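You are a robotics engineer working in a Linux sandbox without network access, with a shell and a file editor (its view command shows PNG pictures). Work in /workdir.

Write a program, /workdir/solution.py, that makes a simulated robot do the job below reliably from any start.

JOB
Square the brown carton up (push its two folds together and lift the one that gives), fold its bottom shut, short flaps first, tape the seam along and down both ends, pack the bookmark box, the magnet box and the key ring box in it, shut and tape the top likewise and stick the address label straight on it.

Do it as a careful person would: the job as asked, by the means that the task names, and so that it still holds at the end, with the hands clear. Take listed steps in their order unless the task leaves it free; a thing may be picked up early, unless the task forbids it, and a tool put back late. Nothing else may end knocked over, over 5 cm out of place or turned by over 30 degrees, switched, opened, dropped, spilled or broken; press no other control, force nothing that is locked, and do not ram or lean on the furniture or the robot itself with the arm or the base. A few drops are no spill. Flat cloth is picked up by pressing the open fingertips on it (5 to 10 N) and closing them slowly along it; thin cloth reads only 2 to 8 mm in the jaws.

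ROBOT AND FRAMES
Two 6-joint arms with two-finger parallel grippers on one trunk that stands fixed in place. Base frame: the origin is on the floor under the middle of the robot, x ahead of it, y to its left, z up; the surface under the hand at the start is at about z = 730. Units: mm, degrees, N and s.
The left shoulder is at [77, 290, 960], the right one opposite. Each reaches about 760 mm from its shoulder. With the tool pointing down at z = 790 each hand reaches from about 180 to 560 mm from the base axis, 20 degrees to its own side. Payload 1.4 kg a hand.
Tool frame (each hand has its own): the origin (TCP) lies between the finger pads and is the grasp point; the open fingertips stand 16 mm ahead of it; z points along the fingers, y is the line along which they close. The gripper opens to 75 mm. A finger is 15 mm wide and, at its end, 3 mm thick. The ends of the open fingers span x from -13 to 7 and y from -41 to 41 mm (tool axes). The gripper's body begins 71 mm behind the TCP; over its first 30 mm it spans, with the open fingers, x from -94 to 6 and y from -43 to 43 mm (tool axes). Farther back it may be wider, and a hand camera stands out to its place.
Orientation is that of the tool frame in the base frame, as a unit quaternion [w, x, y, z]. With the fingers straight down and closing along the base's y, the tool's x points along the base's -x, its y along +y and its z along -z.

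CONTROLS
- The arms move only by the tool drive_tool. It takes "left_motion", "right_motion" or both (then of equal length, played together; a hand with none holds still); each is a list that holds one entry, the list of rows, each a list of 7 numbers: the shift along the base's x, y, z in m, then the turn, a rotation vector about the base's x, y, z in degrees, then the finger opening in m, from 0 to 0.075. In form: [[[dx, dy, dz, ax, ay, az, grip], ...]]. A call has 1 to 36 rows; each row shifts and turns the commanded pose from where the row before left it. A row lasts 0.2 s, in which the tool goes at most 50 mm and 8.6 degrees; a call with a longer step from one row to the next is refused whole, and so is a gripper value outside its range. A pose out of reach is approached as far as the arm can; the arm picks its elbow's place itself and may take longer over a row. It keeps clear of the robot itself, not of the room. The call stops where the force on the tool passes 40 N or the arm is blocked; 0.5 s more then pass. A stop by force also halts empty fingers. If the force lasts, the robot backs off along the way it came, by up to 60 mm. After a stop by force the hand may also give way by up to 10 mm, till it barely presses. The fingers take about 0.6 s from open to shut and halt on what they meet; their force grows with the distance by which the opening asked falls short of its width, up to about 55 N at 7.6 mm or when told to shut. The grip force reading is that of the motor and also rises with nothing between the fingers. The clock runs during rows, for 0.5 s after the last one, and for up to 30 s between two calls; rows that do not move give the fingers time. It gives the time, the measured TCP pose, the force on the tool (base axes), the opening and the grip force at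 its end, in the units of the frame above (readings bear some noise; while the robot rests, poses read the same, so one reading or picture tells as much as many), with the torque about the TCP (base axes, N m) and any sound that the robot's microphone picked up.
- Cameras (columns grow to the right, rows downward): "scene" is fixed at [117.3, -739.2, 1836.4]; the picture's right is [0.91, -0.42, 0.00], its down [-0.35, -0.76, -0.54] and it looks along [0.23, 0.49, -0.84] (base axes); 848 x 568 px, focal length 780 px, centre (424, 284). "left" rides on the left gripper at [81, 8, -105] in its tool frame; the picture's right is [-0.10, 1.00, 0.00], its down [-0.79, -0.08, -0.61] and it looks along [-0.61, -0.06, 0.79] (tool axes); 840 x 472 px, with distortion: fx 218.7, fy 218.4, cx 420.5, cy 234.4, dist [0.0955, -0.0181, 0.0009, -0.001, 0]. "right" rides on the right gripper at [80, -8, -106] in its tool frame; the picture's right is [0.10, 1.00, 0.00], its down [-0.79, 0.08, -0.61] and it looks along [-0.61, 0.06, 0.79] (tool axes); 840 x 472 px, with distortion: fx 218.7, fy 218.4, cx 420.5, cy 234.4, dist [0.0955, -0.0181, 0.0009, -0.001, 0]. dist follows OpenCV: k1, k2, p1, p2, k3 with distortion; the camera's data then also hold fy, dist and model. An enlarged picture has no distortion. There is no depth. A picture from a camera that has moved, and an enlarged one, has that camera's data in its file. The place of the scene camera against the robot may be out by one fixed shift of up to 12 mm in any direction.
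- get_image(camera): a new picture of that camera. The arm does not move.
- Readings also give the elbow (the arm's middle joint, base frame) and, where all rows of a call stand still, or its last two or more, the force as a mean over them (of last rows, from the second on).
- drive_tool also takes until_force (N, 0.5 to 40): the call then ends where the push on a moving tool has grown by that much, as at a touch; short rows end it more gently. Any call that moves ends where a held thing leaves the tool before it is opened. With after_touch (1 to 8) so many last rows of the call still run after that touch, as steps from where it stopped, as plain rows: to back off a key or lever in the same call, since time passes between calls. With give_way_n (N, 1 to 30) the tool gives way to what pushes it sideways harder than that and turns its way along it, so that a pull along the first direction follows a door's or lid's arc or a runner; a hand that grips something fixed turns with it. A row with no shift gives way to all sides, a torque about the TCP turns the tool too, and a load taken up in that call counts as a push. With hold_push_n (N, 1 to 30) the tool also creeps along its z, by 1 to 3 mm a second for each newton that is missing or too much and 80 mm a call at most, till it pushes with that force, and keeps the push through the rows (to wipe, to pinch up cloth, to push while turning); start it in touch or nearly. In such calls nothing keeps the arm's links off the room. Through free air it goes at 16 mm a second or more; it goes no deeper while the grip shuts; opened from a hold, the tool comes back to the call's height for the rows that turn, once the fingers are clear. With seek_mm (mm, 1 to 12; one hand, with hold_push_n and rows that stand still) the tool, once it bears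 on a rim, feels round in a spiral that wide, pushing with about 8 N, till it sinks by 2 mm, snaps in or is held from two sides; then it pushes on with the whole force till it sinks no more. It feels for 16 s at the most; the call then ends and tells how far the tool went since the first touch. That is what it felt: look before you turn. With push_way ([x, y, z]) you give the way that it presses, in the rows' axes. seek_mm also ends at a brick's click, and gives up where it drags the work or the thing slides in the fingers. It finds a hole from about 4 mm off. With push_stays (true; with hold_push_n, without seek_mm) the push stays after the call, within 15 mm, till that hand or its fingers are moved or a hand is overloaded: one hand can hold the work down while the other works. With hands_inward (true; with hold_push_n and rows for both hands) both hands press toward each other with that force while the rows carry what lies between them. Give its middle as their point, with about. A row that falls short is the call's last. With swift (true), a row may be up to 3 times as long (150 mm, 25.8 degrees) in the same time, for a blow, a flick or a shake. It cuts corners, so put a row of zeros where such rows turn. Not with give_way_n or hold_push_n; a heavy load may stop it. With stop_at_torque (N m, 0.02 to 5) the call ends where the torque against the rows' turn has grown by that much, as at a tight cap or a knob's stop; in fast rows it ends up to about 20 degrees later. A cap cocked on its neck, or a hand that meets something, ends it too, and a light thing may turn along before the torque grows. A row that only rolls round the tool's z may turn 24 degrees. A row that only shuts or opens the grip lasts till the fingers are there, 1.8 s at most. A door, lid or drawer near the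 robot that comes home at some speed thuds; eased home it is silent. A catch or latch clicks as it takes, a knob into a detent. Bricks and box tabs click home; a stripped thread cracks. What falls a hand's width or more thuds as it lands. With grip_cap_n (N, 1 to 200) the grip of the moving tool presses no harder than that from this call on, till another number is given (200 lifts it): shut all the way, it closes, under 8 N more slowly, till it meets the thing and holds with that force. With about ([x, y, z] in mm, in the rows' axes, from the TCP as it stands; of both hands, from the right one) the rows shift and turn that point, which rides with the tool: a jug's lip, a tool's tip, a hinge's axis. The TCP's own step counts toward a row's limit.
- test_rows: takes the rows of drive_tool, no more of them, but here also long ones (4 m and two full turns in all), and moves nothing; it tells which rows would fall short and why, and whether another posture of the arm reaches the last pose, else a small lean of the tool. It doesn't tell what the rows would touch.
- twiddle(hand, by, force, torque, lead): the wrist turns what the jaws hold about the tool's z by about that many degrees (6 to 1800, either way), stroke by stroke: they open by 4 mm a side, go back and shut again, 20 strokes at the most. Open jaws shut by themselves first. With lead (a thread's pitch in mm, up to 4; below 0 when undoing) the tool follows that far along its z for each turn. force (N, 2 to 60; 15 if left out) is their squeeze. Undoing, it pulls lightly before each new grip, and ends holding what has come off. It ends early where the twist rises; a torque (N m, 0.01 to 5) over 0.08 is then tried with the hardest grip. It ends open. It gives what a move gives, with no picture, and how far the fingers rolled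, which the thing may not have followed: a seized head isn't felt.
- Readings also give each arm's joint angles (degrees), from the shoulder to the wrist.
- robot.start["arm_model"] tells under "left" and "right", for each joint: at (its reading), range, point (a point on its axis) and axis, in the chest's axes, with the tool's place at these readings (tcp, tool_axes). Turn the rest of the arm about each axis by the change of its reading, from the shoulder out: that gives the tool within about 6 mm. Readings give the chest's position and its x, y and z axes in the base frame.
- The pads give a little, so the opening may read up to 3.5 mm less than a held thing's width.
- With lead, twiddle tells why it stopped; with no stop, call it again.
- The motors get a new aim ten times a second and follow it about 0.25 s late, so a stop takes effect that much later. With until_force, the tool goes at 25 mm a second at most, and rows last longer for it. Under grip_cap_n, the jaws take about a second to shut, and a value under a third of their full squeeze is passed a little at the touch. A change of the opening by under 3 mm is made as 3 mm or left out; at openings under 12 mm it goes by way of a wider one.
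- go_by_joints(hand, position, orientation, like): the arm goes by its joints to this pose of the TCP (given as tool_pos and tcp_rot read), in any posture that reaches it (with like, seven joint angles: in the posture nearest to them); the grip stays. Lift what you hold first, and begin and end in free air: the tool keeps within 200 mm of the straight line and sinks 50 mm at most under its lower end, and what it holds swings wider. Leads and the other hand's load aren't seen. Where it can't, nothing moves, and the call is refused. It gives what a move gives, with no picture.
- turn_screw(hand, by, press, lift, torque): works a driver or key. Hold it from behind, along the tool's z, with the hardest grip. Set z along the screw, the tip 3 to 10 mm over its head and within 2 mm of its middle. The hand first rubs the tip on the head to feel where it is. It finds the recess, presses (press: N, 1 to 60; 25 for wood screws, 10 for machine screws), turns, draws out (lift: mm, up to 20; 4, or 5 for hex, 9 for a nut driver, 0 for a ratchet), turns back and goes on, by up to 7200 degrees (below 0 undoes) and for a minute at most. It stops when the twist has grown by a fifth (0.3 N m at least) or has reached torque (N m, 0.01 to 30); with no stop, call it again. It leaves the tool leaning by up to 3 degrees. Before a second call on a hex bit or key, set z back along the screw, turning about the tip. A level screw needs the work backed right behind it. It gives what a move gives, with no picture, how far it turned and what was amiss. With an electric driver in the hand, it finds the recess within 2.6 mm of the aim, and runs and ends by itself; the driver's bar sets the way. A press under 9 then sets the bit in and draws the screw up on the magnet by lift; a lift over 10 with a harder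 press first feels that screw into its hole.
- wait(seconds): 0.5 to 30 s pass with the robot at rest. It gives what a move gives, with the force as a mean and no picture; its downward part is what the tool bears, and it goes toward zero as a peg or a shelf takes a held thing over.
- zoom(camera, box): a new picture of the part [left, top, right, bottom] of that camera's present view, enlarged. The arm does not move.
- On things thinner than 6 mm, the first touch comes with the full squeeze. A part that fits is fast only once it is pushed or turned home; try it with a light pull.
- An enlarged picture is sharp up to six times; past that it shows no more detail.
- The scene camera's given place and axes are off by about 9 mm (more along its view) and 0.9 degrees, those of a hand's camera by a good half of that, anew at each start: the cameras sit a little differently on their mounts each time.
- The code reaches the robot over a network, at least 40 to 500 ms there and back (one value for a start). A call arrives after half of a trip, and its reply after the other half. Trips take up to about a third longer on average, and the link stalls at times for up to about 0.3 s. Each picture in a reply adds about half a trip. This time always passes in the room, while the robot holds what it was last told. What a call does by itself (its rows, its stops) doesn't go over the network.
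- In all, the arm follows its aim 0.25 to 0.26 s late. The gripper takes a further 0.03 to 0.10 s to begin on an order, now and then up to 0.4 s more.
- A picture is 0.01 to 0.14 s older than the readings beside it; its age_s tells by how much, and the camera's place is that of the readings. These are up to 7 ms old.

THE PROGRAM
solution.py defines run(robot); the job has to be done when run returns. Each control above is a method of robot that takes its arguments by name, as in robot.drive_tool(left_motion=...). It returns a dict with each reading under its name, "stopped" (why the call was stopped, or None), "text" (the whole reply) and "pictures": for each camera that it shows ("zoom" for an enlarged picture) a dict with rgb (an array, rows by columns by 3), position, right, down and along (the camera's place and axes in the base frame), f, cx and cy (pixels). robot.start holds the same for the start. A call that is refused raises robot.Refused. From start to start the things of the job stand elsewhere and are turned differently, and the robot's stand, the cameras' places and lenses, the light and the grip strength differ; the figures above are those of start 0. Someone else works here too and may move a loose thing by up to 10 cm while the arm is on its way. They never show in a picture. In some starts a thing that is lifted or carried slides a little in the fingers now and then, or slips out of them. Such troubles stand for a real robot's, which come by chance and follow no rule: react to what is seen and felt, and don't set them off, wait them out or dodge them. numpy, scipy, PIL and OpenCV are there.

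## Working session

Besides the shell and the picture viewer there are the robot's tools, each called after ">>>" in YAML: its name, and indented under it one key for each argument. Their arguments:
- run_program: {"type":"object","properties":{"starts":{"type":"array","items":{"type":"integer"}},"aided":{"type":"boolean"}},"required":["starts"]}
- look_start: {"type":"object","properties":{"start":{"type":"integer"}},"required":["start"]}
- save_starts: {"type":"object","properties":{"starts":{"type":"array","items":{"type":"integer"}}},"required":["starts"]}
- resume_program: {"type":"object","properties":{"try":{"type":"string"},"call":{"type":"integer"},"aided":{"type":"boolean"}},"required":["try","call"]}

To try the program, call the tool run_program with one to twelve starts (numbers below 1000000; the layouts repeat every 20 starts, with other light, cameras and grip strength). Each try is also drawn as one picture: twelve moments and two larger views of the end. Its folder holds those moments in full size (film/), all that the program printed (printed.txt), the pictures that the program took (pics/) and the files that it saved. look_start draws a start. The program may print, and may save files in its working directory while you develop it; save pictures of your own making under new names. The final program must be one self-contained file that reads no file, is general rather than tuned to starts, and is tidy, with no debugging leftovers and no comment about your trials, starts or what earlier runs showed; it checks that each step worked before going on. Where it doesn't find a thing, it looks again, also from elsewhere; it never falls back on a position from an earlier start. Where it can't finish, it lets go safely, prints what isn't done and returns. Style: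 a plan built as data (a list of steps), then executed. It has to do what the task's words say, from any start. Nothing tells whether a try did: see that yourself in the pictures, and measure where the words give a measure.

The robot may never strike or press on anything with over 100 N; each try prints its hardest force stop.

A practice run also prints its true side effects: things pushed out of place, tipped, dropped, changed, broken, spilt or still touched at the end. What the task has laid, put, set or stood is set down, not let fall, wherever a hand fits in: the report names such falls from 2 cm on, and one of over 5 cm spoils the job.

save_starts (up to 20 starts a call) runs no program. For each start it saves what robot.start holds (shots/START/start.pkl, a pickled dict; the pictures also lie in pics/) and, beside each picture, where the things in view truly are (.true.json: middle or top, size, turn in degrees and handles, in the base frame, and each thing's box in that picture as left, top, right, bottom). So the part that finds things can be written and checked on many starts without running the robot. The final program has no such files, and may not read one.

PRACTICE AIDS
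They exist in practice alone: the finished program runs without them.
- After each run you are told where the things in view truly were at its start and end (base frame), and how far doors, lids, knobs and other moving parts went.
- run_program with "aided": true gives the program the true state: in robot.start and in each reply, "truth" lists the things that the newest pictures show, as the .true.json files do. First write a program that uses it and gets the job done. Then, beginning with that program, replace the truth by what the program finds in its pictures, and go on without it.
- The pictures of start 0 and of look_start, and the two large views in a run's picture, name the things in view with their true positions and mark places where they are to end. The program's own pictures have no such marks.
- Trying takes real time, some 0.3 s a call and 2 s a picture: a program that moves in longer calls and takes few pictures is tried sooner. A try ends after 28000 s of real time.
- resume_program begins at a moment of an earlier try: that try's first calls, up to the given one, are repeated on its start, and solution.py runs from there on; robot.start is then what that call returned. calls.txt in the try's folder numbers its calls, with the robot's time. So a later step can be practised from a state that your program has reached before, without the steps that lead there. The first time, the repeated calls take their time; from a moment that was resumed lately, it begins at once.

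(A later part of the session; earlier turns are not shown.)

```bash
cd /workdir; cat fin/j_tape.py fin/m_label.py fin/z_plan.py; cd dev; ./T 088_start2 21 | head -60
```

```text
# ---------------------------------------------------------------- taping

GUN_UPRIGHT = rz(-90) @ np.array([[0, 1, 0], [0, 0, -1], [-1, 0, 0]])
Stop = namedtuple("Stop", "along height pitch against force", defaults=(None, 0.0))
Stop.__doc__ = "A place of the gun's roller along the seam and over the top, the gun's pitch, and what it bears on."
RIGHT_END, TOP, LEFT_END = (0, 1, 0), (0, 0, -1), (0, -1, 0)
BESIDE = Stop(-200, 30, 5)
SET_ON = [Stop(-165, -30, 5), Stop(-150, -42, 2), Stop(-135, -42, 2)]
UP_THE_END = [Stop(-128, -42, 2, RIGHT_END), *(Stop(-125, height, 2, RIGHT_END, 4.5) for height in (-42, -24, -6)),
              Stop(-124, 7, 2, RIGHT_END, 1), Stop(-120, 16, 4, RIGHT_END), Stop(-108, 15, 8, RIGHT_END)]
FIRST_HALF = [Stop(along, 11.5, 10, TOP, 7) for along in (-104, -80, -55, -30, -5, 15)]
SECOND_HALF = [Stop(along, 11.5, pitch, TOP, 7) for along, pitch in ((40, 20), (62, 30), (84, 40), (104, 48))]
DOWN_THE_END = [Stop(135, 14, 50, TOP), Stop(140, -20, 50), Stop(132, -22, 50),
                *(Stop(125, height, 50, LEFT_END, 4.5) for height in (-22, -8, -25, -42)), Stop(140, -42, 50, LEFT_END)]
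TEAR_OFF = [Stop(along, -42, pitch) for along, pitch in
            ((160, 45), (175, 35), (190, 25), (200, 20), (210, 15), (220, 10), (230, 10), (240, 10))] + [Stop(240, 40, 10)]


def roller_aim(held, carton, stop):
    """The aim that brings the gun, as it lies in the hand, to a stop."""
    rotation = carton.rotation @ GUN_UPRIGHT @ rz(stop.pitch)
    gun = Gun(carton.at(0, stop.along, 52.7 + stop.height) - rotation @ GUN_ROLLER, rotation)
    return replace(held.aim_for(gun), at=held.at(*GUN_ROLLER), push=stop.force * carton.rotation @ (stop.against or NO_PUSH))


def anchor(carton, up=0, out=0):
    """The left fingertips on the far flap, where they keep the carton from sliding."""
    return tip_at(carton.at(56 + 55 * out, -15 + 45 * out, 55.7 + up), carton.rotation @ leaning(-120, 60))


def taping_ease(job, carton, floor):
    held = job.things[GUN].seen_from(working_grasp(job.things[GUN]))
    stops = (BESIDE, SET_ON[1], FIRST_HALF[0], SECOND_HALF[-1], DOWN_THE_END[0], DOWN_THE_END[-1], *TEAR_OFF[-2:])
    moments = [{RIGHT: roller_aim(held, carton, stop), "cargo": {RIGHT: held}} for stop in stops]
    moments += [{LEFT: aim} for aim in (near_press(carton, 90, 5), anchor(carton, 37, 1), anchor(carton, 70))]
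    moments.append({LEFT: anchor(carton), RIGHT: roller_aim(held, carton, DOWN_THE_END[1]), "cargo": {RIGHT: held}})
    return min(job.rig.ease(moments, [CARTON, GUN], floor), carton_ease(job, long_moments(carton), between(job.carton, carton, 2), floor))


def taping_place(job):
    spots = nearest_first(both_ways(15, 3), both_ways(20, 3), both_ways(5, 2))
    return choose((job.carton.placed(vec(410 + x, -100 + y, 0), 46 + yaw) for x, y, yaw in spots),
                  partial(taping_ease, job), "tape the carton", enough=16)


def roll(job, stops):
    """Takes the gun through the stops, at each making up for what it is off, except against the carton."""
    arm = job.rig[RIGHT]
    for stop in stops:
        job.rig.move({RIGHT: roller_aim(arm.cargo, job.carton, stop)}, speed=8, turn=4)
        arm.correct(0.7, job.carton.rotation @ (stop.against or NO_PUSH))


def lay_tape(job):
    """Runs one strip up the right end, along the seam and down the left end, and tears it off."""
    rig, carton = job.rig, job.carton
    roll(job, SET_ON + UP_THE_END + FIRST_HALF)
    job.holding = False
    clear = rig[LEFT].aim.up(30)
    rig.move({LEFT: rig[LEFT].aim.up(0)}, speed=4, loose=True)
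    rig.move({LEFT: clear}, {LEFT: clear.moved(carton.rotation @ (70, 20, 15))}, {LEFT: anchor(carton, 37, 1)}, loose=True)
    roll(job, SECOND_HALF)
    rig.move({LEFT: anchor(carton, 27)}, {LEFT: anchor(carton, 3)})
    rig.move({LEFT: anchor(carton).pushing(-13 * UP)}, speed=5)
    roll(job, DOWN_THE_END)
    rig.move({LEFT: anchor(carton, 70)})
    job.park(LEFT)
    roll(job, TEAR_OFF)


def tape(job):
    rig = job.rig
    if rig[RIGHT].cargo is None:
        pick_gun(job, working_grasp)
        rig.move({RIGHT: rig[RIGHT].aim.up(90)}, speed=15)
    rig.travel({RIGHT: roller_aim(rig[RIGHT].cargo, job.carton, BESIDE)}, speed=30)
    rig.settle(RIGHT)
    job.sight_load(RIGHT, HANDS)
    lay_tape(job)


def lay_gun_down(job):
    if RIGHT in job.loads:
        put_back(job, RIGHT)
    job.find(GUN, RIGHT)


# ---------------------------------------------------------------- the label

LABEL_PINCH = vec(-3, 0, 16)  # in the tool frame
LABEL_ACROSS = 38  # from the seam to the label's middle
Hold = namedtuple("Hold", "skew dip side")


def label_pinch(feeder, hold, depth):
    """The left fingers above and below the label's free end, so deep over it."""
    rotation = sideways(feeder.yaw + hold.skew, hold.dip, hold.side)
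    point = feeder.at(20 - LABEL_HALF[0], 0, 0) + (depth - 20) * rz(feeder.yaw + hold.skew)[:, 0]
    return tip_at(point, rotation, 26.0, LABEL_PINCH)


def label_lay(carton, hold, along, up):
    rotation = sideways(carton.yaw - 90 + hold.skew, hold.dip + 5, hold.side)
    return tip_at(carton.at(LABEL_ACROSS, along, 52.7 + up), rotation, 0.0, LABEL_PINCH)


def dab(carton, tool, along, up=0, across=0):
    return tip_at(carton.at(LABEL_ACROSS + across, along, 52.7 + up), tool)


def dabbing_tool(job, hold, floor=-math.inf):
    def moments(tool):
        return [{RIGHT: dab(job.carton, tool, -60, 70)}, {RIGHT: dab(job.carton, tool, 42, 0, 20)},
                {RIGHT: dab(job.carton, tool, -15), LEFT: label_lay(job.carton, hold, 37, 8)}]
    return best_tool(job, (job.carton.yaw + 30, 25, -30), moments, floor)


def peeling(feeder, hold):
    aim = label_pinch(feeder, hold, 20).gripping(0.0)
    return [aim.moved(feeder.rotation @ (-back, 0, up)) for back, up in ((20, 5), (60, 15), (100, 35), (125, 70))]


def label_hold(job, floor=-math.inf):
    """The way of holding the label that suits both the feeder and the carton, and the margin."""
    feeder, carton = job.things[FEEDER], job.carton

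    def score(hold, low):
        taking = [label_pinch(feeder, hold, -35), label_pinch(feeder, hold, 20), *peeling(feeder, hold)]
        least = job.rig.ease([{LEFT: aim} for aim in taking], [FEEDER], max(low, floor))
        if least > max(low, floor):
            laying = [label_lay(carton, hold, along, up) for along, up in ((28, 85), (37, 8), (82, 8), (150, 50))]
            least = min(least, 4 + job.rig.ease([{LEFT: aim, "at": carton} for aim in laying], [CARTON]))
        return least

    return best((Hold(*values) for values in nearest_first(both_ways(12, 3), (15, 22), (1, -1))), score, 12)


def make_way(job):
    """Slides the shut carton to where the label can be fetched and stuck on, unless it stands there."""
    job.find(FEEDER, LEFT)
    job.find(CARTON, RIGHT)

    def score(place, floor):
        if job.space(place, CARTON) < min(15, job.space(job.carton, CARTON)) or not slide_way(job, place):
            return -5
        with job.supposing(CARTON, place):
            hold, least = label_hold(job, floor)
            return min(least, dabbing_tool(job, hold, floor)[1]) if least > floor else least

    for _ in range(3):
        if score(job.carton, 5) > 5:
            return
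        moves = nearest_first(both_ways(25, 3), range(0, -200, -25), both_ways(12, 3))
        drag(job, choose((job.carton.placed(job.carton.centre + (x, y, 0), job.carton.yaw + yaw) for x, y, yaw in moves),
                         score, "fetch the label", enough=11.9))


def take_label(job):
    rig = job.rig
    job.park(RIGHT)
    hold = label_hold(job)[0]
    job.approach(FEEDER, {LEFT: label_pinch(job.things[FEEDER], hold, -35).up(25)})
    feeder = job.things[FEEDER]
    rig.move({LEFT: label_pinch(feeder, hold, -25)})
    rig.settle(LEFT)
    rig.move({LEFT: label_pinch(feeder, hold, 20)}, speed=10)
    rig.settle(LEFT)
    rig.grip([LEFT], 0.0)
    rig.move(*({LEFT: aim} for aim in peeling(feeder, hold)), speed=8)
    rig[LEFT].cargo = Label(vec(-3, 0, 16) + (0, 0, 37), np.column_stack([UP, (1, 0, 0), (0, 1, 0)]))
    return hold


def stick_label(job):
    rig = job.rig
    make_way(job)
    hold = take_label(job)
    tool = dabbing_tool(job, hold)[0]
    job.approach(CARTON, {LEFT: label_lay(job.carton, hold, 28, 85), RIGHT: dab(job.carton, tool, -60, 70)})
    carton = job.carton
    finger = partial(dab, carton, tool)
    for along, up in ((28, 55), (34, 30), (37, 8)):
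        rig.move({LEFT: label_lay(carton, hold, along, up)}, speed=6)
        rig.settle(LEFT)
    rig.move({RIGHT: finger(-40, 25)})
    rig.settle(RIGHT)
    for along in (-40, -15):
        rig.move({RIGHT: finger(along, 12)}, {RIGHT: finger(along).pushing(-7 * UP)}, speed=4)
    rig[LEFT].cargo = None
    rig.grip([LEFT], 14.0)
    rig.move({LEFT: label_lay(carton, hold, 82, 8).gripping(14.0)}, speed=5, loose=True)
    rig.move({LEFT: label_lay(carton, hold, 150, 50).gripping(14.0), RIGHT: finger(-15, 14)})
    for along, across in ((15, 0), (42, -20), (42, 20), (-42, 20), (-42, -20)):
        over = {RIGHT: finger(along, 14, across)}
        rig.move(over, speed=15)
        rig.move({RIGHT: finger(along, 0, across).pushing(-6 * UP)}, over, speed=5)
    rig.move({RIGHT: finger(-40, 80)})
    job.park(*HANDS)


# ---------------------------------------------------------------- the plan

Step = namedtuple("Step", "words action arguments", defaults=((),))
PLAN = [
    Step("find the things", survey),
    Step("set the boxes aside", clear_boxes),
    Step("lay the tape gun ready", ready_gun),
    Step("square the carton up", square_up),
    Step("stand it bottom up", stand_up),
    Step("set it square", set_square),
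    Step("fold the bottom's short flaps", fold_shorts),
    Step("fold the bottom's long flaps", fold_longs),
    Step("tape the bottom", tape),
    Step("lay the tape gun down", lay_gun_down),
    Step("set the carton sideways", set_sideways),
    Step("tip it over", tip_over),
    Step("stand it on its bottom", stand_on_bottom),
    *(Step(f"pack the {name}", pack, (name,)) for name in BOXES),
    Step("bring the carton before the robot", bring_before),
    Step("fold the top's short flaps", fold_shorts),
    Step("fold the top's long flaps", fold_longs),
    Step("tape the top", tape),
    Step("lay the tape gun down again", lay_gun_down),
    Step("stick the label on", stick_label),
    Step("put the tape gun back", return_gun),
]
TRIES = 4


def back_off(job, hand):
    """Lets go of the carton and takes the hand away from it."""
    arm = job.rig[hand]
    here = arm.here().gripping(max(arm.gap(), min(arm.gap() + 25, 75.0) * (arm.read("finger_force") > 4)))
    ways = [[here, here.back(back), here.back(back).up(up)] for back in (50, 25, 0) for up in (50, 20, 0)]
    way = best(ways, lambda aims, floor: min(arm.solve(aim)[1] for aim in aims[1:]), 0)[0]
    try:
        job.rig.move(*({hand: aim} for aim in way), speed=12, loose=True)
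    except Trouble as trouble:
        print(f"Backing off: {trouble}.")


def free_hands(job):
    """After a trouble: notes what has slipped out, sets down what has not, and looks for what fell."""
    rig = job.rig
    rig.take_reading(rig.robot.wait(seconds=1))
    for hand, load in list(job.loads.items()):
        if rig[hand].gap() < load.gap - 6:
            below = rig[hand].cargo.carried(rig[hand].here())
            job.leave(hand, load.origin.placed(below.centre, below.yaw))
            job.lost.add((load.name, hand))
    for hand in HANDS:
        if hand not in job.loads and not (hand == LEFT and job.holding) and norm(rig[hand].aim.tcp - PARK[hand].tcp) > 20:
            back_off(job, hand)
    for hand in list(job.loads):
        put_back(job, hand)
    for name, hand in sorted(job.lost):
        job.find(name, hand)
        job.lost.remove((name, hand))


def take_stock(job):
    """After a trouble: frees the hands and looks at the carton anew."""
    free_hands(job)
    if job.gun_home is not None and not job.holding:
        job.find(CARTON, RIGHT, afresh=True)


def attempt(job, step):
    """Tries a step a few times, and tells whether it was done."""
    tries, troubled = TRIES, False
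    while tries > 0:
        try:
            if troubled:
                take_stock(job)
            troubled = False
            step.action(job, *step.arguments)
            return True
        except Moved as news:
            print(f"About to {step.words}: {news}.")
            tries, troubled = tries - 0.25, any(map(job.busy, HANDS))
        except (Trouble, job.rig.robot.Refused) as trouble:
            print(f"Trying to {step.words}: {trouble}.")
            tries, troubled = tries - 1, True
    return False


def give_up(job):
    job.holding, job.lost = False, set()
    try:
        free_hands(job)
        job.park(*HANDS)
    except (Trouble, job.rig.robot.Refused) as trouble:
        print(f"Letting go: {trouble}.")


def run(robot):
    job = Job(robot)
    for number, step in enumerate(PLAN):
        if not attempt(job, step):
            give_up(job)
            print("Not done: " + "; ".join(step.words for step in PLAN[number:]) + ".")
            return
    print("The carton is packed, taped shut and labelled.")
== 21 stick the label on
#767 park/t R[204,-503,1030] F[0,-1,1] g75  >> stops so far: 1, the hardest at 40 N
#768 park/t R[200,-501,1023] F[0,0,1] g75  >> stops so far: 1, the hardest at 40 N
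#769 view_from/t L[567,32,974] F[-2,2,-1] g75  >> stops so far: 1, the hardest at 40 N
#770 view_from/t L[560,35,971] F[0,0,-1] g75  >> stops so far: 1, the hardest at 40 N
  see label p136 m1.00/384 [670,41,805] y29 err[-1,-3,0] -0.4 
#772 park/t L[199,504,1023] F[0,0,0] g75  >> stops so far: 1, the hardest at 40 N
#773 park/t L[202,502,1024] F[-1,-1,-1] g75  >> stops so far: 1, the hardest at 40 N
#774 view_from/t R[357,-110,984] F[-1,0,0] g75  >> stops so far: 1, the hardest at 40 N
#775 view_from/t R[363,-110,991] F[-2,0,-1] g75  >> stops so far: 1, the hardest at 40 N
  see carton p137 m0.64/2192 [417,-98,783] y47 err[-1,-4,1]~2 sh93 fl[88,85,88,87] REJECTED
  see carton p137 m0.76/1904 [419,-100,783] y47 err[0,-5,1]~2 sh90 fl[71,97,110,80] 
#777 approach/t R[477,-154,889] F[-1,0,0] g0  >> stops so far: 1, the hardest at 40 N
#778 approach/t R[478,-155,886] F[1,0,0] g0  >> stops so far: 1, the hardest at 40 N
#779 approach/t L[360,-48,885] F[-1,2,-1] g0  >> stops so far: 1, the hardest at 40 N
  see carton p139 m0.54/2848 [423,-103,783] y46 err[4,-7,1]~3 sh90 fl[71,97,110,80] REJECTED
#782 park/t R[201,-502,1027] F[1,-2,1] g75  >> stops so far: 1, the hardest at 40 N
#783 park/t R[201,-502,1023] F[1,0,1] g75  >> stops so far: 1, the hardest at 40 N
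#784 view_from/t L[375,-70,991] F[-2,1,-1] g75  >> stops so far: 1, the hardest at 40 N
#785 view_from/t L[371,-64,985] F[-1,0,-1] g75  >> stops so far: 1, the hardest at 40 N
  see carton p140 m0.65/1472 [420,-98,783] y47 err[1,-3,1]~2 sh90 fl[71,97,110,80] REJECTED
  see carton p140 m0.75/1568 [420,-98,783] y47 err[1,-2,1]~2 sh90 fl[49,98,143,70] REJECTED
#787 view_from/t L[415,-19,981] F[-3,2,-1] g75  >> stops so far: 1, the hardest at 40 N
#788 view_from/t L[415,-25,981] F[-2,2,-1] g75  >> stops so far: 1, the hardest at 40 N
  see carton p141 m0.68/3104 [419,-99,783] y46 err[-1,-3,1]~2 sh90 fl[71,97,110,80] REJECTED
  see carton p141 m0.72/3168 [418,-98,783] y46 err[-1,-3,1]~2 sh91 fl[86,100,141,81] 
#790 approach/t L[356,-46,882] F[1,-1,0] g0  >> stops so far: 1, the hardest at 40 N
#791 approach/t L[361,-45,884] F[1,-1,0] g0  >> stops so far: 1, the hardest at 40 N
#792 approach/t R[478,-157,884] F[0,0,0] g0  >> stops so far: 1, the hardest at 40 N
#793 approach/t R[478,-155,885] F[0,0,0] g0  >> stops so far: 1, the hardest at 40 N
#794 drag/m L[358,-45,868] F[0,-1,1] g0 R[475,-155,865] F[0,0,0] g0  >> stops so far: 1, the hardest at 40 N
#795 drag/s L[361,-44,866] F[-1,-1,1] g0 R[478,-154,864] F[-2,-1,-1] g0  >> stops so far: 1, the hardest at 40 N
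#796 drag/s R[476,-153,864] F[2,0,0] g0  >> stops so far: 1, the hardest at 40 N
#797 drag/f L[362,-43,836] F[-1,0,4] g0  >> stops so far: 1, the hardest at 40 N  10: the force on the tool changed by as much as was asked
#798 drag/f R[475,-151,833] F[-1,0,-1] g0  >> stops so far: 1, the hardest at 40 N  12: the force on the tool changed by as much as was asked
#799 drag/m L[388,-109,831] F[-4,8,15] g0 d[-3,-28,-12] R[524,-196,831] F[-6,1,10] g0 d[12,-5,-5] c[456,-145,782] w89 t:90,90,90,90 >> stops so far: 1
#800 drag/m L[394,-150,832] F[-2,7,15] g0 d[-5,-22,-10] R[544,-208,831] F[-5,0,11] g0 d[9,1,-5] c[469,-173,782] w89 t:90,90,90,90 >> stops so far: 1, 
#801 drag/m L[394,-150,831] F[-1,6,16] g0 d[-7,-20,-10] R[544,-206,832] F[-1,0,11] g0 d[9,5,-5]  >> stops so far: 1, the hardest at 40 N
#802 drag/m L[394,-149,887] F[-1,2,0] g0 R[543,-203,883] F[-2,-1,0] g0  >> stops so far: 1, the hardest at 40 N
  see carton p143 m0.47/2432 [473,-179,783] y69 err[4,-6,1]~1 sh90 fl[71,97,110,80] REJECTED
#805 park/t L[201,504,1023] F[0,0,0] g74  >> stops so far: 1, the hardest at 40 N
#806 view_from/t R[414,-178,990] F[1,1,0] g75  >> stops so far: 1, the hardest at 40 N
  see carton p144 m0.54/1488 [467,-170,783] y67 err[-2,3,1]~1 sh90 fl[71,97,110,80] REJECTED
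  see carton p144 m0.69/2208 [472,-179,783] y68 err[5,-7,1]~5 sh97 fl[65,86,116,66] REJECTED
#808 view_from/t R[420,-98,978] F[-1,-2,-1] g75  >> stops so far: 1, the hardest at 40 N
  see carton p145 m0.54/2880 [467,-175,783] y68 err[-2,-2,1]~1 sh90 fl[71,97,110,80] REJECTED
  see carton p145 m0.57/3552 [468,-176,783] y67 err[-1,-3,1]~2 sh93 fl[67,84,59,77] REJECTED
#810 view_from/t R[476,-265,936] F[0,1,0] g75  >> stops so far: 1, the hardest at 40 N
  see carton p146 m0.54/4512 [466,-177,783] y67 err[-3,-3,1]~1 sh90 fl[71,97,110,80] REJECTED
  see carton p146 m0.61/4768 [467,-176,783] y67 err[-2,-3,1]~1 sh91 fl[66,89,72,77] REJECTED
#812 view_from/t R[455,-160,970] F[1,1,0] g75  >> stops so far: 1, the hardest at 40 N
  see carton p147 m0.54/5840 [466,-176,783] y68 err[-3,-3,1]~1 sh90 fl[71,97,110,80] REJECTED
  see carton p147 m0.58/6128 [467,-177,783] y67 err[-2,-4,1]~1 sh91 fl[61,89,72,77] REJECTED
PRINT Trying to stick the label on: the carton can't be found.
#814 free_hands:2981  >> stops so far: 1, the hardest at 40 N
#815 back_off/m R[454,-158,1020] F[-3,-1,-2] g75  >> stops so far: 1, the hardest at 40 N
#816 view_from/t R[416,-180,987] F[2,1,0] g75  >> stops so far: 1, the hardest at 40 N
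#817 view_from/t R[415,-180,990] F[1,1,0] g75  >> stops so far: 1, the hardest at 40 N
  see carton p148 m0.63/2128 [475,-178,783] y67 err[9,-6,1]~7 sh100 fl[68,94,119,66] REJECTED
#819 view_from/t R[419,-95,980] F[0,1,1] g75  >> stops so far: 1, the hardest at 40 N
```

```bash
cd /workdir; cat fin/c_sight.py fin/e_find.py | head -520
```

```text
# ---------------------------------------------------------------- the hand cameras

SLOPE_SCALE = 8192  # slopes of colour are kept as whole numbers


def edge_strength(slope_x, slope_y, cos, sin):
    """From 0 to 1: how clearly the colour changes in one direction, and in that alone."""
    across = np.linalg.norm(slope_x * cos + slope_y * sin, axis=-1)
    along = np.linalg.norm(slope_y * cos - slope_x * sin, axis=-1)
    change = np.maximum(across - along, 0)
    return change / (change + 0.025 * SLOPE_SCALE)


class View:
    """A hand camera's picture, with the arms as they stood."""

    def __init__(self, rig, hand):
        picture = rig.robot.get_image(camera=hand)["pictures"][hand]
        self.hand, self.rgb = hand, picture["rgb"]
        self.focal, self.middle = vec(picture["f"], picture["fy"]), vec(picture["cx"], picture["cy"])
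        self.distortion = vec(*picture["dist"])
        self.stance = {h: (rig[h].loaded_joints(), rig[h].gap()) for h in HANDS}
        self.place(rig)

    def place(self, rig):
        """Works out where the camera was, and how far each of its rays gets before it meets an arm."""
        self.centre, self.rotation = rig[self.hand].model.camera(self.stance[self.hand][0])
        bulk = np.vstack([balls(h, rig[h].model.links(q + rig[h].model.error(q)), gap) for h, (q, gap) in self.stance.items()])
        local, radius = (bulk[:, :3] - self.centre) @ self.rotation, bulk[:, 3]
        distance = np.linalg.norm(local, axis=1)
        keep = (distance > 2.6 * radius) & (distance > 60)
        local, radius, distance = local[keep], radius[keep] + 4, distance[keep]
        height, width = self.rgb.shape[:2]
        grid = np.stack(np.meshgrid(np.arange(2, width, 4), np.arange(2, height, 4)), -1)
        hit = self.rays(grid).astype("f4") @ unit(local).T.astype("f4") > np.sqrt(1 - (radius / distance) ** 2)
        order = np.argsort(distance)
        self.free_range = np.where(hit.any(-1), distance[order][hit[..., order].argmax(-1)], np.inf)

    def colours(self):
        """Logarithms of brightness, of red over green and of green over blue."""
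        red, green, blue = cv2.split(np.log(self.rgb.astype("f4") + 8))
        return cv2.merge([cv2.GaussianBlur(layer, (0, 0), blur)
                          for layer, blur in (((red + green + blue) / 3, 0.9), (red - green, 1.4), (green - blue, 1.4))])

    @cached_property
    def slopes(self):
        layers = self.colours() * np.float32((1, 2.5, 1.5))
        return [cv2.Sobel(layers, -1, *order, scale=SLOPE_SCALE / 8).astype("i2") for order in ((1, 0), (0, 1))]

    @cached_property
    def edge_maps(self):
        """At half size, for each of eight directions: how much of an edge lies near each pixel."""
        spread = cv2.getStructuringElement(cv2.MORPH_ELLIPSE, (7, 7))
        slopes = [slope.astype("f4") for slope in self.slopes]
        maps = (cv2.dilate(edge_strength(*slopes, *cos_sin(22.5 * k)), spread) for k in range(8))
        return np.array([cv2.GaussianBlur(image, (0, 0), 2)[::2, ::2].astype("f2") for image in maps])

    def rays(self, pixels):
        """Directions in the camera's own frame."""
        lens = np.array([[self.focal[0], 0, self.middle[0]], [0, self.focal[1], self.middle[1]], [0, 0, 1]])
        flat = cv2.undistortPointsIter(pixels.reshape(-1, 1, 2).astype("f4"), lens, self.distortion, None, None,
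                                       (cv2.TERM_CRITERIA_COUNT, 20, 0)).reshape(pixels.shape)
        return unit(np.concatenate([flat, np.ones(pixels.shape[:-1] + (1,))], -1))

    def pixels(self, points):
        local = (points - self.centre) @ self.rotation
        depth = np.maximum(local[..., 2], 1e-3)
        x, y = local[..., 0] / depth, local[..., 1] / depth
        k1, k2, p1, p2, _ = self.distortion
        r2 = np.minimum(x * x + y * y, 4.5)
        gain = 1 + k1 * r2 + k2 * r2 * r2
        bent = (x * gain + 2 * p1 * x * y + p2 * (r2 + 2 * x * x), y * gain + p1 * (r2 + 2 * y * y) + 2 * p2 * x * y)
        return np.stack(bent, -1) * self.focal + self.middle

    def shows(self, points, pixels=None):
        """Which points are in the picture, with no arm before them."""
        pixels = self.pixels(points) if pixels is None else pixels
        size = self.rgb.shape[1::-1]
        inside = ((pixels > 4) & (pixels < np.subtract(size, 5))).all(-1)
        cell = np.where(inside[..., None], pixels / 4, 0).astype(int)
        return inside & (self.free_range[cell[..., 1], cell[..., 0]] > np.linalg.norm(points - self.centre, axis=-1))

    def sample(self, image, points):
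        """An image of this view at a grid of points, and where that is valid."""
        pixels = self.pixels(points).astype("f4")
        values = cv2.remap(image, pixels[..., 0], pixels[..., 1], cv2.INTER_CUBIC, borderMode=cv2.BORDER_REPLICATE)
        return values, self.shows(points, pixels)


Sheet = namedtuple("Sheet", "origin across down size")
Sheet.__doc__ = "A plane seen as an image: the place of its first pixel, a pixel's two steps, width and height."


def sheet_points(sheet, pixels=None):
    if pixels is None:
        pixels = np.stack(np.meshgrid(*(np.arange(n, dtype="f4") for n in sheet.size)), -1)
    return sheet.origin + pixels[..., :1] * sheet.across + pixels[..., 1:] * sheet.down


def from_above(z, step=1.0, far=850, near=120, left=420, right=-760):
    return Sheet(vec(far, left, z), vec(0, -step, 0), vec(-step, 0, 0),
                 (int((left - right) / step), int((far - near) / step)))


# ---------------------------------------------------------------- calibration

LEAFLET_NORMAL = ry(30)[:, 0]
CALIBRATION_SHEETS = (from_above(TABLE_Z), Sheet(vec(640, 250, TABLE_Z) + 380 * ry(30)[:, 2], vec(0, -1, 0),
                                                 -ry(30)[:, 2], (900, 440)))
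# Spreads of: joint offsets, the camera's shift and turn on its mount, the links' flex, the shoulder's shift and tilt.
MODEL_SPREAD = vec(0.5, 0.7, 0.7, 2.5, 2.5, 2.5, 7, 4, 7, 0.5, 0.5, 0.5, 0.01, 0.03, 0.03, 0.2, 0.2, 0.15, 8, 5, 4, 0.4, 0.4)
POSE_SPREAD = vec(0.5, 0.5, 0.5, 0.1, 0.1, 0.1)
LEAFLET_SPREAD = vec(0.5, 0.05, 300)
Marks = namedtuple("Marks", "places looks rays")
Matches = namedtuple("Matches", "first second on_leaflet first_ray second_ray")


def landmarks(view, sheet):
    """Features of a view, described as they look on a plane, so that all views of it agree."""
    points = sheet_points(sheet)
    grey, valid = view.sample(cv2.cvtColor(view.rgb, cv2.COLOR_RGB2GRAY), points)
    normal = np.cross(sheet.across, sheet.down)
    valid &= abs(np.dot(sheet.origin - view.centre, normal)) > 0.3 * np.linalg.norm(points - view.centre, axis=-1)
    light = np.log(grey.astype("f4") + 8)
    image = np.clip(128 + 130 * (light - cv2.GaussianBlur(light, (0, 0), 25)), 0, 255).astype("u1")
    sift = cv2.SIFT_create(contrastThreshold=0.02)
    found = {k.pt: k for k in sift.detect(image, cv2.erode(valid.astype("u1"), np.ones((9, 9)))) if 2.4 < k.size < 24}
    found = sorted(found.values(), key=lambda k: -k.response)[:900]
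    if len(found) < 8:
        return None
    found, looks = sift.compute(image, [cv2.KeyPoint(*k.pt, k.size, 0, k.response, k.octave) for k in found])
    places = np.array([k.pt for k in found]) - 0.25
    rays = unit((sheet_points(sheet, places) - view.centre) @ view.rotation)
    return Marks(places, np.sqrt(looks / (looks.sum(1, keepdims=True) + 1e-6)), rays)


def pair_up(a, b, coplanar):
    likeness = a.looks @ b.looks.T
    i, j = np.arange(len(likeness)), likeness.argmax(1)
    closest, mutual = likeness[i, j], likeness.argmax(0)[j] == i
    likeness[i, j] = 0
    good = mutual & (1 - closest < 0.72 * (1 - likeness.max(1))) & (np.linalg.norm(a.places - b.places[j], axis=1) < 160)
    i, j = i[good], j[good]
    if coplanar and len(i) >= 12:
        good = cv2.findHomography(a.places[i], b.places[j], cv2.RANSAC, 2.0)[1].ravel() > 0
        i, j = i[good], j[good]
    return (i, j) if len(i) >= (12 if coplanar else 8) else (i[:0], j[:0])


def match_views(views):
    found = []
    for on_leaflet, sheet in enumerate(CALIBRATION_SHEETS):
        marks = [(k, m) for k, m in enumerate(landmarks(view, sheet) for view in views) if m is not None]
        for (first, a), (second, b) in itertools.combinations(marks, 2):
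            i, j = pair_up(a, b, on_leaflet)
            found.append((*(np.full(len(i), value) for value in (first, second, on_leaflet)), a.rays[i], b.rays[j]))
    if sum(len(entry[0]) for entry in found) < 500:
        raise Trouble("the cameras see too little to calibrate the arms")
    return Matches(*map(np.concatenate, zip(*found)))


def leaflet_plane(values):
    normal = unit(LEAFLET_NORMAL + (0, values[0], values[1]))
    return normal, np.dot(normal, vec(640 + values[2], -200, TABLE_Z))


def mismatch(matches, first, second, leaflet):
    """For each match: how far its rays miss each other, and the leaflet's plane (pixels)."""
    a = np.einsum("nij,nj->ni", first[1][matches.first], matches.first_ray)
    b = np.einsum("nij,nj->ni", second[1][matches.second], matches.second_ray)
    start, end = first[0][matches.first], second[0][matches.second]
    across_a, across_b = np.cross(end - start, a), np.cross(end - start, b)
    apart = (across_a * b).sum(1) / np.sqrt(((across_a ** 2).sum(1) + (across_b ** 2).sum(1)) / 2 + 1e-9)
    normal, offset = leaflet_plane(leaflet)
    spot = start + a * ((offset - start @ normal) / np.maximum(a @ normal, 0.05))[:, None]
    off_plane = ((unit(spot - end) - b) * unit(np.cross(across_b, b) + 1e-9)).sum(1) * matches.on_leaflet
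    return 218 * np.stack([apart, off_plane], 1)


def adjusted(model, change):
    return replace(model, offsets=model.offsets + change[:6], mount_at=model.mount_at + change[6:9],
                   mount_axes=model.mount_axes @ spin(change[9:12]), flex=model.flex + change[12:18],
                   shift=model.shift + change[18:21], tilt=spin((*change[21:], 0)) @ model.tilt)


def nudged(cameras, change):
    change = np.broadcast_to(change, (len(cameras[0]), 6))
    return cameras[0] + change[:, :3], Rotation.from_rotvec(np.radians(change[:, 3:])).as_matrix() @ cameras[1]


def calibrate(rig, views):
    """Fits both arms' models so that all views agree. Gives points on the leaflet's face."""
    matches, count = match_views(views), len(views)
    nominal = {hand: rig[hand].model for hand in HANDS}
    weights = 1 / np.concatenate([MODEL_SPREAD, MODEL_SPREAD, np.tile(POSE_SPREAD, count), LEAFLET_SPREAD]) ** 2
    values, own = np.zeros(len(weights)), 2 * len(MODEL_SPREAD)
    columns = np.column_stack([matches.first[:, None] * 6 + range(6), matches.second[:, None] * 6 + range(6),
                               np.tile(6 * count + np.arange(3), (len(matches.first), 1))])
    columns = np.repeat(columns, 2, 0).ravel()
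    rows = np.repeat(np.arange(2 * len(matches.first)), 15)

    def cameras_for(changes):
        models = {hand: adjusted(nominal[hand], change) for hand, change in zip(HANDS, changes.reshape(2, -1))}
        return tuple(map(np.array, zip(*(models[v.hand].camera(v.stance[v.hand][0]) for v in views))))

    for round_, scale in enumerate((30, 20, 14, 10, 10, 6, 6, 4, 3, 2, 2, 1.5, 1.5, 1, 1, 0.7, 0.7, 0.5, 0.5, 0.5)):
        plain, leaflet = cameras_for(values[:own]), values[-3:]
        if round_ % 4 == 0:
            effects = [np.column_stack([at - plain[0], turn_of(facing @ plain[1].transpose(0, 2, 1))]).ravel() / 0.01
                       for at, facing in (cameras_for(values[:own] + step) for step in 0.01 * np.eye(own))]
            link = np.hstack([np.vstack([np.array(effects).T, np.zeros((3, own))]), np.eye(6 * count + 3)])
        cameras = nudged(plain, values[own:-3].reshape(-1, 6))
        miss, steps = mismatch(matches, cameras, cameras, leaflet), 1e-4 * np.eye(6)
        slopes = [mismatch(matches, nudged(cameras, step), cameras, leaflet) for step in steps]
        slopes += [mismatch(matches, cameras, nudged(cameras, step), leaflet) for step in steps]
        slopes += [mismatch(matches, cameras, cameras, leaflet + step) for step in steps[:3, :3]]
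        trust = 1 / (1 + (miss[:, 0] / scale) ** 2)
        trust = np.column_stack([trust, trust * (round_ > 2) / (1 + (miss[:, 1] / scale / (5 if round_ < 8 else 1)) ** 2)])
        trust /= max(0.7, scale / 3)
        slopes = (np.stack(slopes, -1) - miss[..., None]) / 1e-4 * trust[..., None]
        slopes = sparse.csr_matrix((slopes.ravel(), (rows, columns)), shape=(miss.size, len(link)))
        normal = link.T @ (slopes.T @ slopes).toarray() @ link + np.diag(weights)
        values -= np.linalg.solve(normal, link.T @ (slopes.T @ (miss * trust).ravel()) + weights * values)
    agreeing = (np.abs(miss) < 1).all(1)
    between_arms = np.array([view.hand == LEFT for view in views])
    between_arms = between_arms[matches.first] != between_arms[matches.second]
    if agreeing.mean() < 0.5 or (agreeing & between_arms).sum() < 100:
        raise Trouble("the cameras' views don't agree")
    for hand, change in zip(HANDS, values[:own].reshape(2, -1)):
        rig[hand].model = adjusted(nominal[hand], change)
        rig[hand].aim = rig[hand].here()
    for view in views:
        view.place(rig)
    chosen = agreeing & (matches.on_leaflet > 0)
    start = cameras[0][matches.first[chosen]]
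    rays = np.einsum("nij,nj->ni", cameras[1][matches.first[chosen]], matches.first_ray[chosen])
    normal, offset = leaflet_plane(values[-3:])
    return start + rays * ((offset - start @ normal) / (rays @ normal))[:, None]


def level(rig, table, views, shift):
    """Shifts and tilts the frame in which the arms are reckoned, so that the table lies level at its height."""
    tilt = spin(np.degrees(np.cross(table.rotation[:, 2], UP)))
    corner = at_height(table.centre + shift, TABLE_Z)
    for hand in HANDS:
        model = rig[hand].model
        shoulder = corner + tilt @ (SHOULDER[hand] + model.shift - table.centre)
        rig[hand].model = replace(model, shift=shoulder - SHOULDER[hand], tilt=tilt @ model.tilt)
        rig[hand].aim = rig[hand].here()
    for view in views:
        view.place(rig)
    return replace(table, centre=corner, rotation=rz(table.yaw))


# ---------------------------------------------------------------- finding things in views

Fit = namedtuple("Fit", "thing match seen")
Fit.__doc__ = "A fitted thing, the share of its visible edges that the views bear out, and their length (mm)."


def edge_samples(thing, spacing=None):
    """For points along the thing's sharp edges: which edge each lies on, and how far along it."""
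    edges = np.array(thing.edges())
    counts = np.maximum(1, np.round(np.linalg.norm(edges[:, 1] - edges[:, 0], axis=1) / (spacing or thing.spacing)))
    counts = counts.astype(int) * thing.sharp()
    return np.repeat(np.arange(len(edges)), counts), np.concatenate([(np.arange(n) + 0.5) / max(n, 1) for n in counts])


def edge_points(thing, samples):
    edges = np.array(thing.edges())[samples[0]] @ thing.rotation.T + thing.centre
    return edges[:, 0] + (edges[:, 1] - edges[:, 0]) * samples[1][:, None], unit(edges[:, 1] - edges[:, 0])


def hidden(eye, points, blocks):
    """Which points lie behind one of the blocks."""
    if not blocks:
        return np.zeros(len(points), bool)
    solids = stacked(blocks)
    start = (eye - solids.centre)[:, None] @ solids.rotation
    way = unit(points - eye) @ solids.rotation + 1e-9
    half = np.maximum(solids.half - 1.5, 0.1)[:, None]
    a, b = (-half - start) / way, (half - start) / way
    entry, leave = np.minimum(a, b).max(-1), np.maximum(a, b).min(-1)
    return ((entry < leave) & (entry > 0) & (entry < np.linalg.norm(points - eye, axis=1) - 2.5)).any(0)


def in_picture(view, points, tangents):
    """Pixels of edge points, the edges' normals there, and pixels per mm along them."""
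    pixels = view.pixels(points)
    along = view.pixels(points + tangents) - pixels + 1e-9
    return pixels, unit(along)[:, ::-1] * (1, -1), np.linalg.norm(along, axis=1)


def rough_fits(thing, views, others, spans, keep=4):
    """Tries all poses and shapes within the spans, coarsely. Gives the best few that differ."""
    def steps(name, step):
        return step * np.arange(-(spans.get(name, 0) // step), spans.get(name, 0) // step + 1)

    size = np.linalg.norm(np.reshape(thing.edges(), (-1, 3)), axis=1).max()
    shifts = np.array([(x, y, 0) for x in steps("x", 7) for y in steps("y", 7)], "f4")
    names = [name for name in spans if name not in ("x", "y")]
    results = []
    for amounts in itertools.product(*(steps(name, min(6, 600 / size) if name == "yaw" else 6) for name in names)):
        shape = thing
        for name, amount in zip(names, amounts):
            shape = shape.varied(name, amount)
        points, tangents = edge_points(shape, edge_samples(shape, 1.6 * shape.spacing))
        screens, score = shape.screens(), np.zeros(len(shifts))
        for view in views:
            plain = ~hidden(view.centre, points, screens + (others if len(shifts) < 200 else []))
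            normals = in_picture(view, points[plain], tangents[plain])[1]
            directions = np.round(np.degrees(np.arctan2(normals[:, 1], normals[:, 0])) / 22.5).astype(int) % 8
            moved = points[plain].astype("f4") + shifts[:, None]
            pixels = view.pixels(moved)
            shown = view.shows(moved, pixels)
            cell = np.where(shown[..., None], pixels / 2 + 0.5, 0).astype(int)
            score += ((view.edge_maps[directions, cell[..., 1], cell[..., 0]].astype("f4") - 0.4) * shown).sum(1)
        results += [(score[i], replace(shape, centre=shape.centre + shifts[i])) for i in np.argsort(-score)[:12]]
    chosen, samples = [], edge_samples(thing, 4 * thing.spacing)
    for _, shape in sorted(results, key=lambda result: -result[0]):
        points = edge_points(shape, samples)[0]
        if all(np.linalg.norm(points - other, axis=1).max() > 17 for _, other in chosen):
            chosen.append((shape, points))
            if len(chosen) == keep:
                break
    return [shape for shape, _ in chosen]


def edge_offsets(view, pixels, normals, reach):
    """How far along its normal the best edge lies from each pixel, and how strong that is."""
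    offsets = np.arange(-reach - 0.5, reach + 0.51, 0.5)
    grid = (pixels[:, None] + offsets[:, None] * normals[:, None]).astype("f4")
    sideways_ = (1.5 * normals[:, None, ::-1] * (1, -1)).astype("f4")
    slopes = (sum(cv2.remap(image, grid + k * sideways_, None, cv2.INTER_LINEAR) / 3 for k in (-1, 0, 1))
              for image in view.slopes)
    strength = edge_strength(*slopes, normals[:, None, :1], normals[:, None, 1:])
    peaks = (strength[:, 1:-1] >= strength[:, :-2]) & (strength[:, 1:-1] >= strength[:, 2:])
    strength = strength[:, 1:-1] * peaks
    pick = (strength * np.exp(-(offsets[1:-1] / reach) ** 2 / 2)).argmax(1)
    return offsets[1:-1][pick], strength[np.arange(len(pick)), pick]


def refine(thing, views, others, names, reaches=(7, 6, 5, 4, 3, 3, 2.5, 2, 2)):
    """Draws the thing's edges onto those in the views, by varying the named values."""
    match = seen = 0
    for reach in reaches:
        samples = edge_samples(thing)
        points, tangents = edge_points(thing, samples)
        moved = [edge_points(thing.varied(name, 0.1), samples)[0] for name in names]
        screens, rows, found = thing.screens() + others, [], []
        for view in views:
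            pixels, normals, scale = in_picture(view, points, tangents)
            use = view.shows(points, pixels) & (scale > 0.15) & ~hidden(view.centre, points, screens)
            if use.any():
                slopes = [((view.pixels(p[use]) - pixels[use]) * normals[use]).sum(1) / 0.1 for p in moved]
                rows.append(np.reshape(slopes, (len(names), use.sum())).T)
                found.append(edge_offsets(view, pixels[use], normals[use], reach))
        if not rows:
            return Fit(thing, 0, 0)
        rows, (offset, strength) = np.vstack(rows), np.hstack(found)
        change = np.zeros(len(names))
        for _ in range(4):
            weight = strength ** 2 / (1 + ((offset - rows @ change) / (0.4 * reach)) ** 2)
            change = np.linalg.solve(rows.T @ (rows * weight[:, None]) + 0.05 * np.eye(len(names)), rows.T @ (weight * offset))
        for name, amount in zip(names, change):
            thing = thing.varied(name, amount)
        match, seen = float(np.mean(np.minimum(strength / 0.45, 1) ** 2)), len(offset) * thing.spacing
    return Fit(thing, match, seen)


def worth(fit):
    return (fit.match - 0.3) * fit.seen


def locate(thing, views, others, spans, free=()):
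    """The best fit of a thing within the spans; the values named in free are only refined."""
    names = list(dict.fromkeys([*spans, *free]))
    fits = [refine(rough, views, others, names) for rough in rough_fits(thing, views, others, spans)]
    return max(fits, key=worth)


def colours_from_above(views, sheet):
    """Each view's colours on a level sheet, and where it looks down on that steeply enough."""
    points = sheet_points(sheet)
    for view in views:
        colours, valid = view.sample(view.colours(), points)
        valid &= unit(view.centre - points)[..., 2] > 0.5
        valid &= ~hidden(view.centre, points.reshape(-1, 3), ROBOT_BODY).reshape(valid.shape)
        yield view, colours, valid


def table_tints(views):
    """For each camera: how it renders the colour of the table."""
    sheet, tints = from_above(TABLE_Z, 10, 520, 310, 150, -650), {}
    for hand in HANDS:
        colours = np.vstack([c[valid] for view, c, valid in colours_from_above(views, sheet) if view.hand == hand])
        tints[hand] = np.median(colours[colours[:, 0] > np.median(colours[:, 0])], 0)
    return tints


def coloured(hue):
    """A test for one colour, given as its difference from the table's."""
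    def likeness(colours):
        return np.clip(2 - 2.5 * np.linalg.norm(colours[..., 1:] - hue, axis=-1) / norm(hue), 0, 1)
    return likeness


def white_on_dark(colours):
    return np.clip(colours[..., 0] + 0.6, -0.7, 0.7) * coloured(vec(-0.14, -0.26))(colours)


def spot(views, tints, z, likeness, shapes, yaws, near=None, step=3):
    """Where shapes (outline and weight, the later ones on top) best cover a colour, seen from above."""
    sheet = from_above(z, step, left=560)
    total = count = 0
    for view, colours, valid in colours_from_above(views, sheet):
        total, count = total + likeness(colours - tints[view.hand]) * valid, count + valid
    image, points = (total / np.maximum(count, 1)).astype("f4"), sheet_points(sheet)
    allowed = True if near is None else np.linalg.norm(points[..., :2] - near[:2], axis=-1) < 170
    radius = int(max(np.linalg.norm(np.array(outline)[:, 0, :2], axis=1).max() for outline, _ in shapes) / step) + 2

    def answer(yaw):
        kernel = np.zeros((2 * radius + 1,) * 2, "f4")
        for outline, weight in shapes:
            corners = radius - (np.array(outline)[:, 0] @ rz(yaw).T)[:, 1::-1] / step
            cv2.fillPoly(kernel, [np.round(corners * 8).astype("i4")], weight, shift=3)
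        cover = cv2.filter2D(image, -1, kernel / kernel[kernel > 0].sum(), borderType=cv2.BORDER_CONSTANT) * allowed
        return float(cover.max()), points.reshape(-1, 3)[cover.argmax()], yaw

    return max(map(answer, yaws), key=lambda result: result[0])


BOXES = {"bookmark box": ((160, 42, 24), vec(-0.34, -0.05)),
         "magnet box": ((110, 55, 32), vec(-0.06, 0.17)),
         "key ring box": ((85, 52, 28), vec(0.18, -0.37))}
TEAL = vec(-0.8, -0.25)
NEARBY = {"x": 7, "y": 7, "yaw": 6}


def find_box(name, views, tints, others, near=None, floor=TABLE_Z):
    size, hue = BOXES[name]
    shapes = [(rectangle(0, 0, size[0] / 2 + 12, size[1] / 2 + 12, 0), -0.5), (rectangle(0, 0, size[0] / 2, size[1] / 2, 0), 1)]
    cover, place, yaw = spot(views, tints, floor + 0.7 * size[2], coloured(hue), shapes, range(-90, 90, 15), near)
    box = Box(at_height(place, floor + size[2] / 2), rz(yaw), size)
    return locate(box, views, others, {"x": 21, "y": 21, "yaw": 90}) if cover > 0.2 else Fit(box, 0, 0)


def find_gun(views, tints, others, near=None):
    shapes = [(circle(*GUN_HUB[:2], 50, 0), -1), (circle(*GUN_HUB[:2], 36, 0), 1), (rectangle(-88, -17, 64, 13, 0), 1)]
    cover, place, yaw = spot(views, tints, TABLE_Z + 50, coloured(TEAL), shapes, range(-180, 180, 5), near)
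    gun = Gun(at_height(place, TABLE_Z + 29), rz(yaw))
    return locate(gun, views, others, {"x": 14, "y": 14, "yaw": 12}) if cover > 0.2 else Fit(gun, 0, 0)


def find_feeder(views, tints, others, near=None):
    shapes = [(rectangle(25, 0, 59, 60, 0), -1.5), (rectangle(0, 0, *LABEL_HALF, 0), 1)]
    cover, place, yaw = spot(views, tints, TABLE_Z + 75, white_on_dark, shapes, range(-80, 81, 5), near)
    feeder = Feeder(place, rz(yaw))
    return locate(feeder, views, others, NEARBY) if cover > 0.2 else Fit(feeder, 0, 0)


def find_leaflet(views, face):
    """Fits the leaflet's outline, starting from points on its face."""
    middle = np.median(face, 0)
    normal = np.linalg.svd(face - face.mean(0), full_matrices=False)[2][2]
    rotation = rz(wrap(heading(normal), 0, 180))
    foot = middle - rotation @ ry(30)[:, 2] * (middle[2] - TABLE_Z) / cos_sin(30)[0]
    options = [Leaflet(foot + rotation @ (0, shift, 0), rotation) for shift in range(-140, 141, 8)]
    fits = [refine(leaflet, views, ROBOT_BODY, (), (4,)) for leaflet in options]
    return refine(max(fits, key=lambda fit: fit.match).thing, views, ROBOT_BODY, ("x", "y", "yaw"))


def find_table(views, others):
    rough = locate(Table(vec(220, 250, TABLE_Z), np.eye(3)), views[::2], others, {"x": 130, "y": 110})
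    return refine(rough.thing, views, others, ("x", "y", "z", "yaw", "roll", "pitch"))


def likely_shapes(carton):
    """What may have become of the carton when it was left to itself."""
    if not carton.upright:
        return [carton] if carton.under > 45 else [carton.sheared(shear) for shear in (FLAT_SHEAR, 14, 30, 46, 62, 80)]
    loose = carton.sprung()
    shapes = [carton] + [loose] * (loose.flaps != carton.flaps)
    if carton.under < 45 and carton.flap("far") < 25:
        shapes += [replace(loose, shear=shear).placed(carton.centre, carton.yaw + (carton.shear - shear) / 2)
                   for shear in (52, 64, 76, 88, 102) if abs(shear - carton.shear) > 6]
    return shapes


def find_carton(guesses, views, others):
    """Looks widely round the guesses, whatever the carton's shear and flaps may have become."""
    fits = [locate(shape, views, others, {"x": 112, "y": 112, "yaw": 30}, ["shear"]) for guess in guesses for shape in likely_shapes(guess)]
    carton = max(fits, key=worth).thing
    if carton.upright:
        for side in HANDS if carton.flap("far") < 25 else ():
            carton = locate(carton.folded(**{side: 36}), views, others, {side: 42}).thing
        for side in ("far", "near"):
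            carton = locate(carton, views, others, {side: 24}).thing
        fits.append(locate(carton, views, others, {**NEARBY, "shear": 12}, SIDES))
    return max(fits, key=worth)


def find_flat_carton(views, others):
    carton = Carton(vec(400, -240, 0), ry(-90), FLAT_SHEAR).resting()
    return locate(carton, views, others, {"x": 170, "y": 190, "yaw": 50})
```

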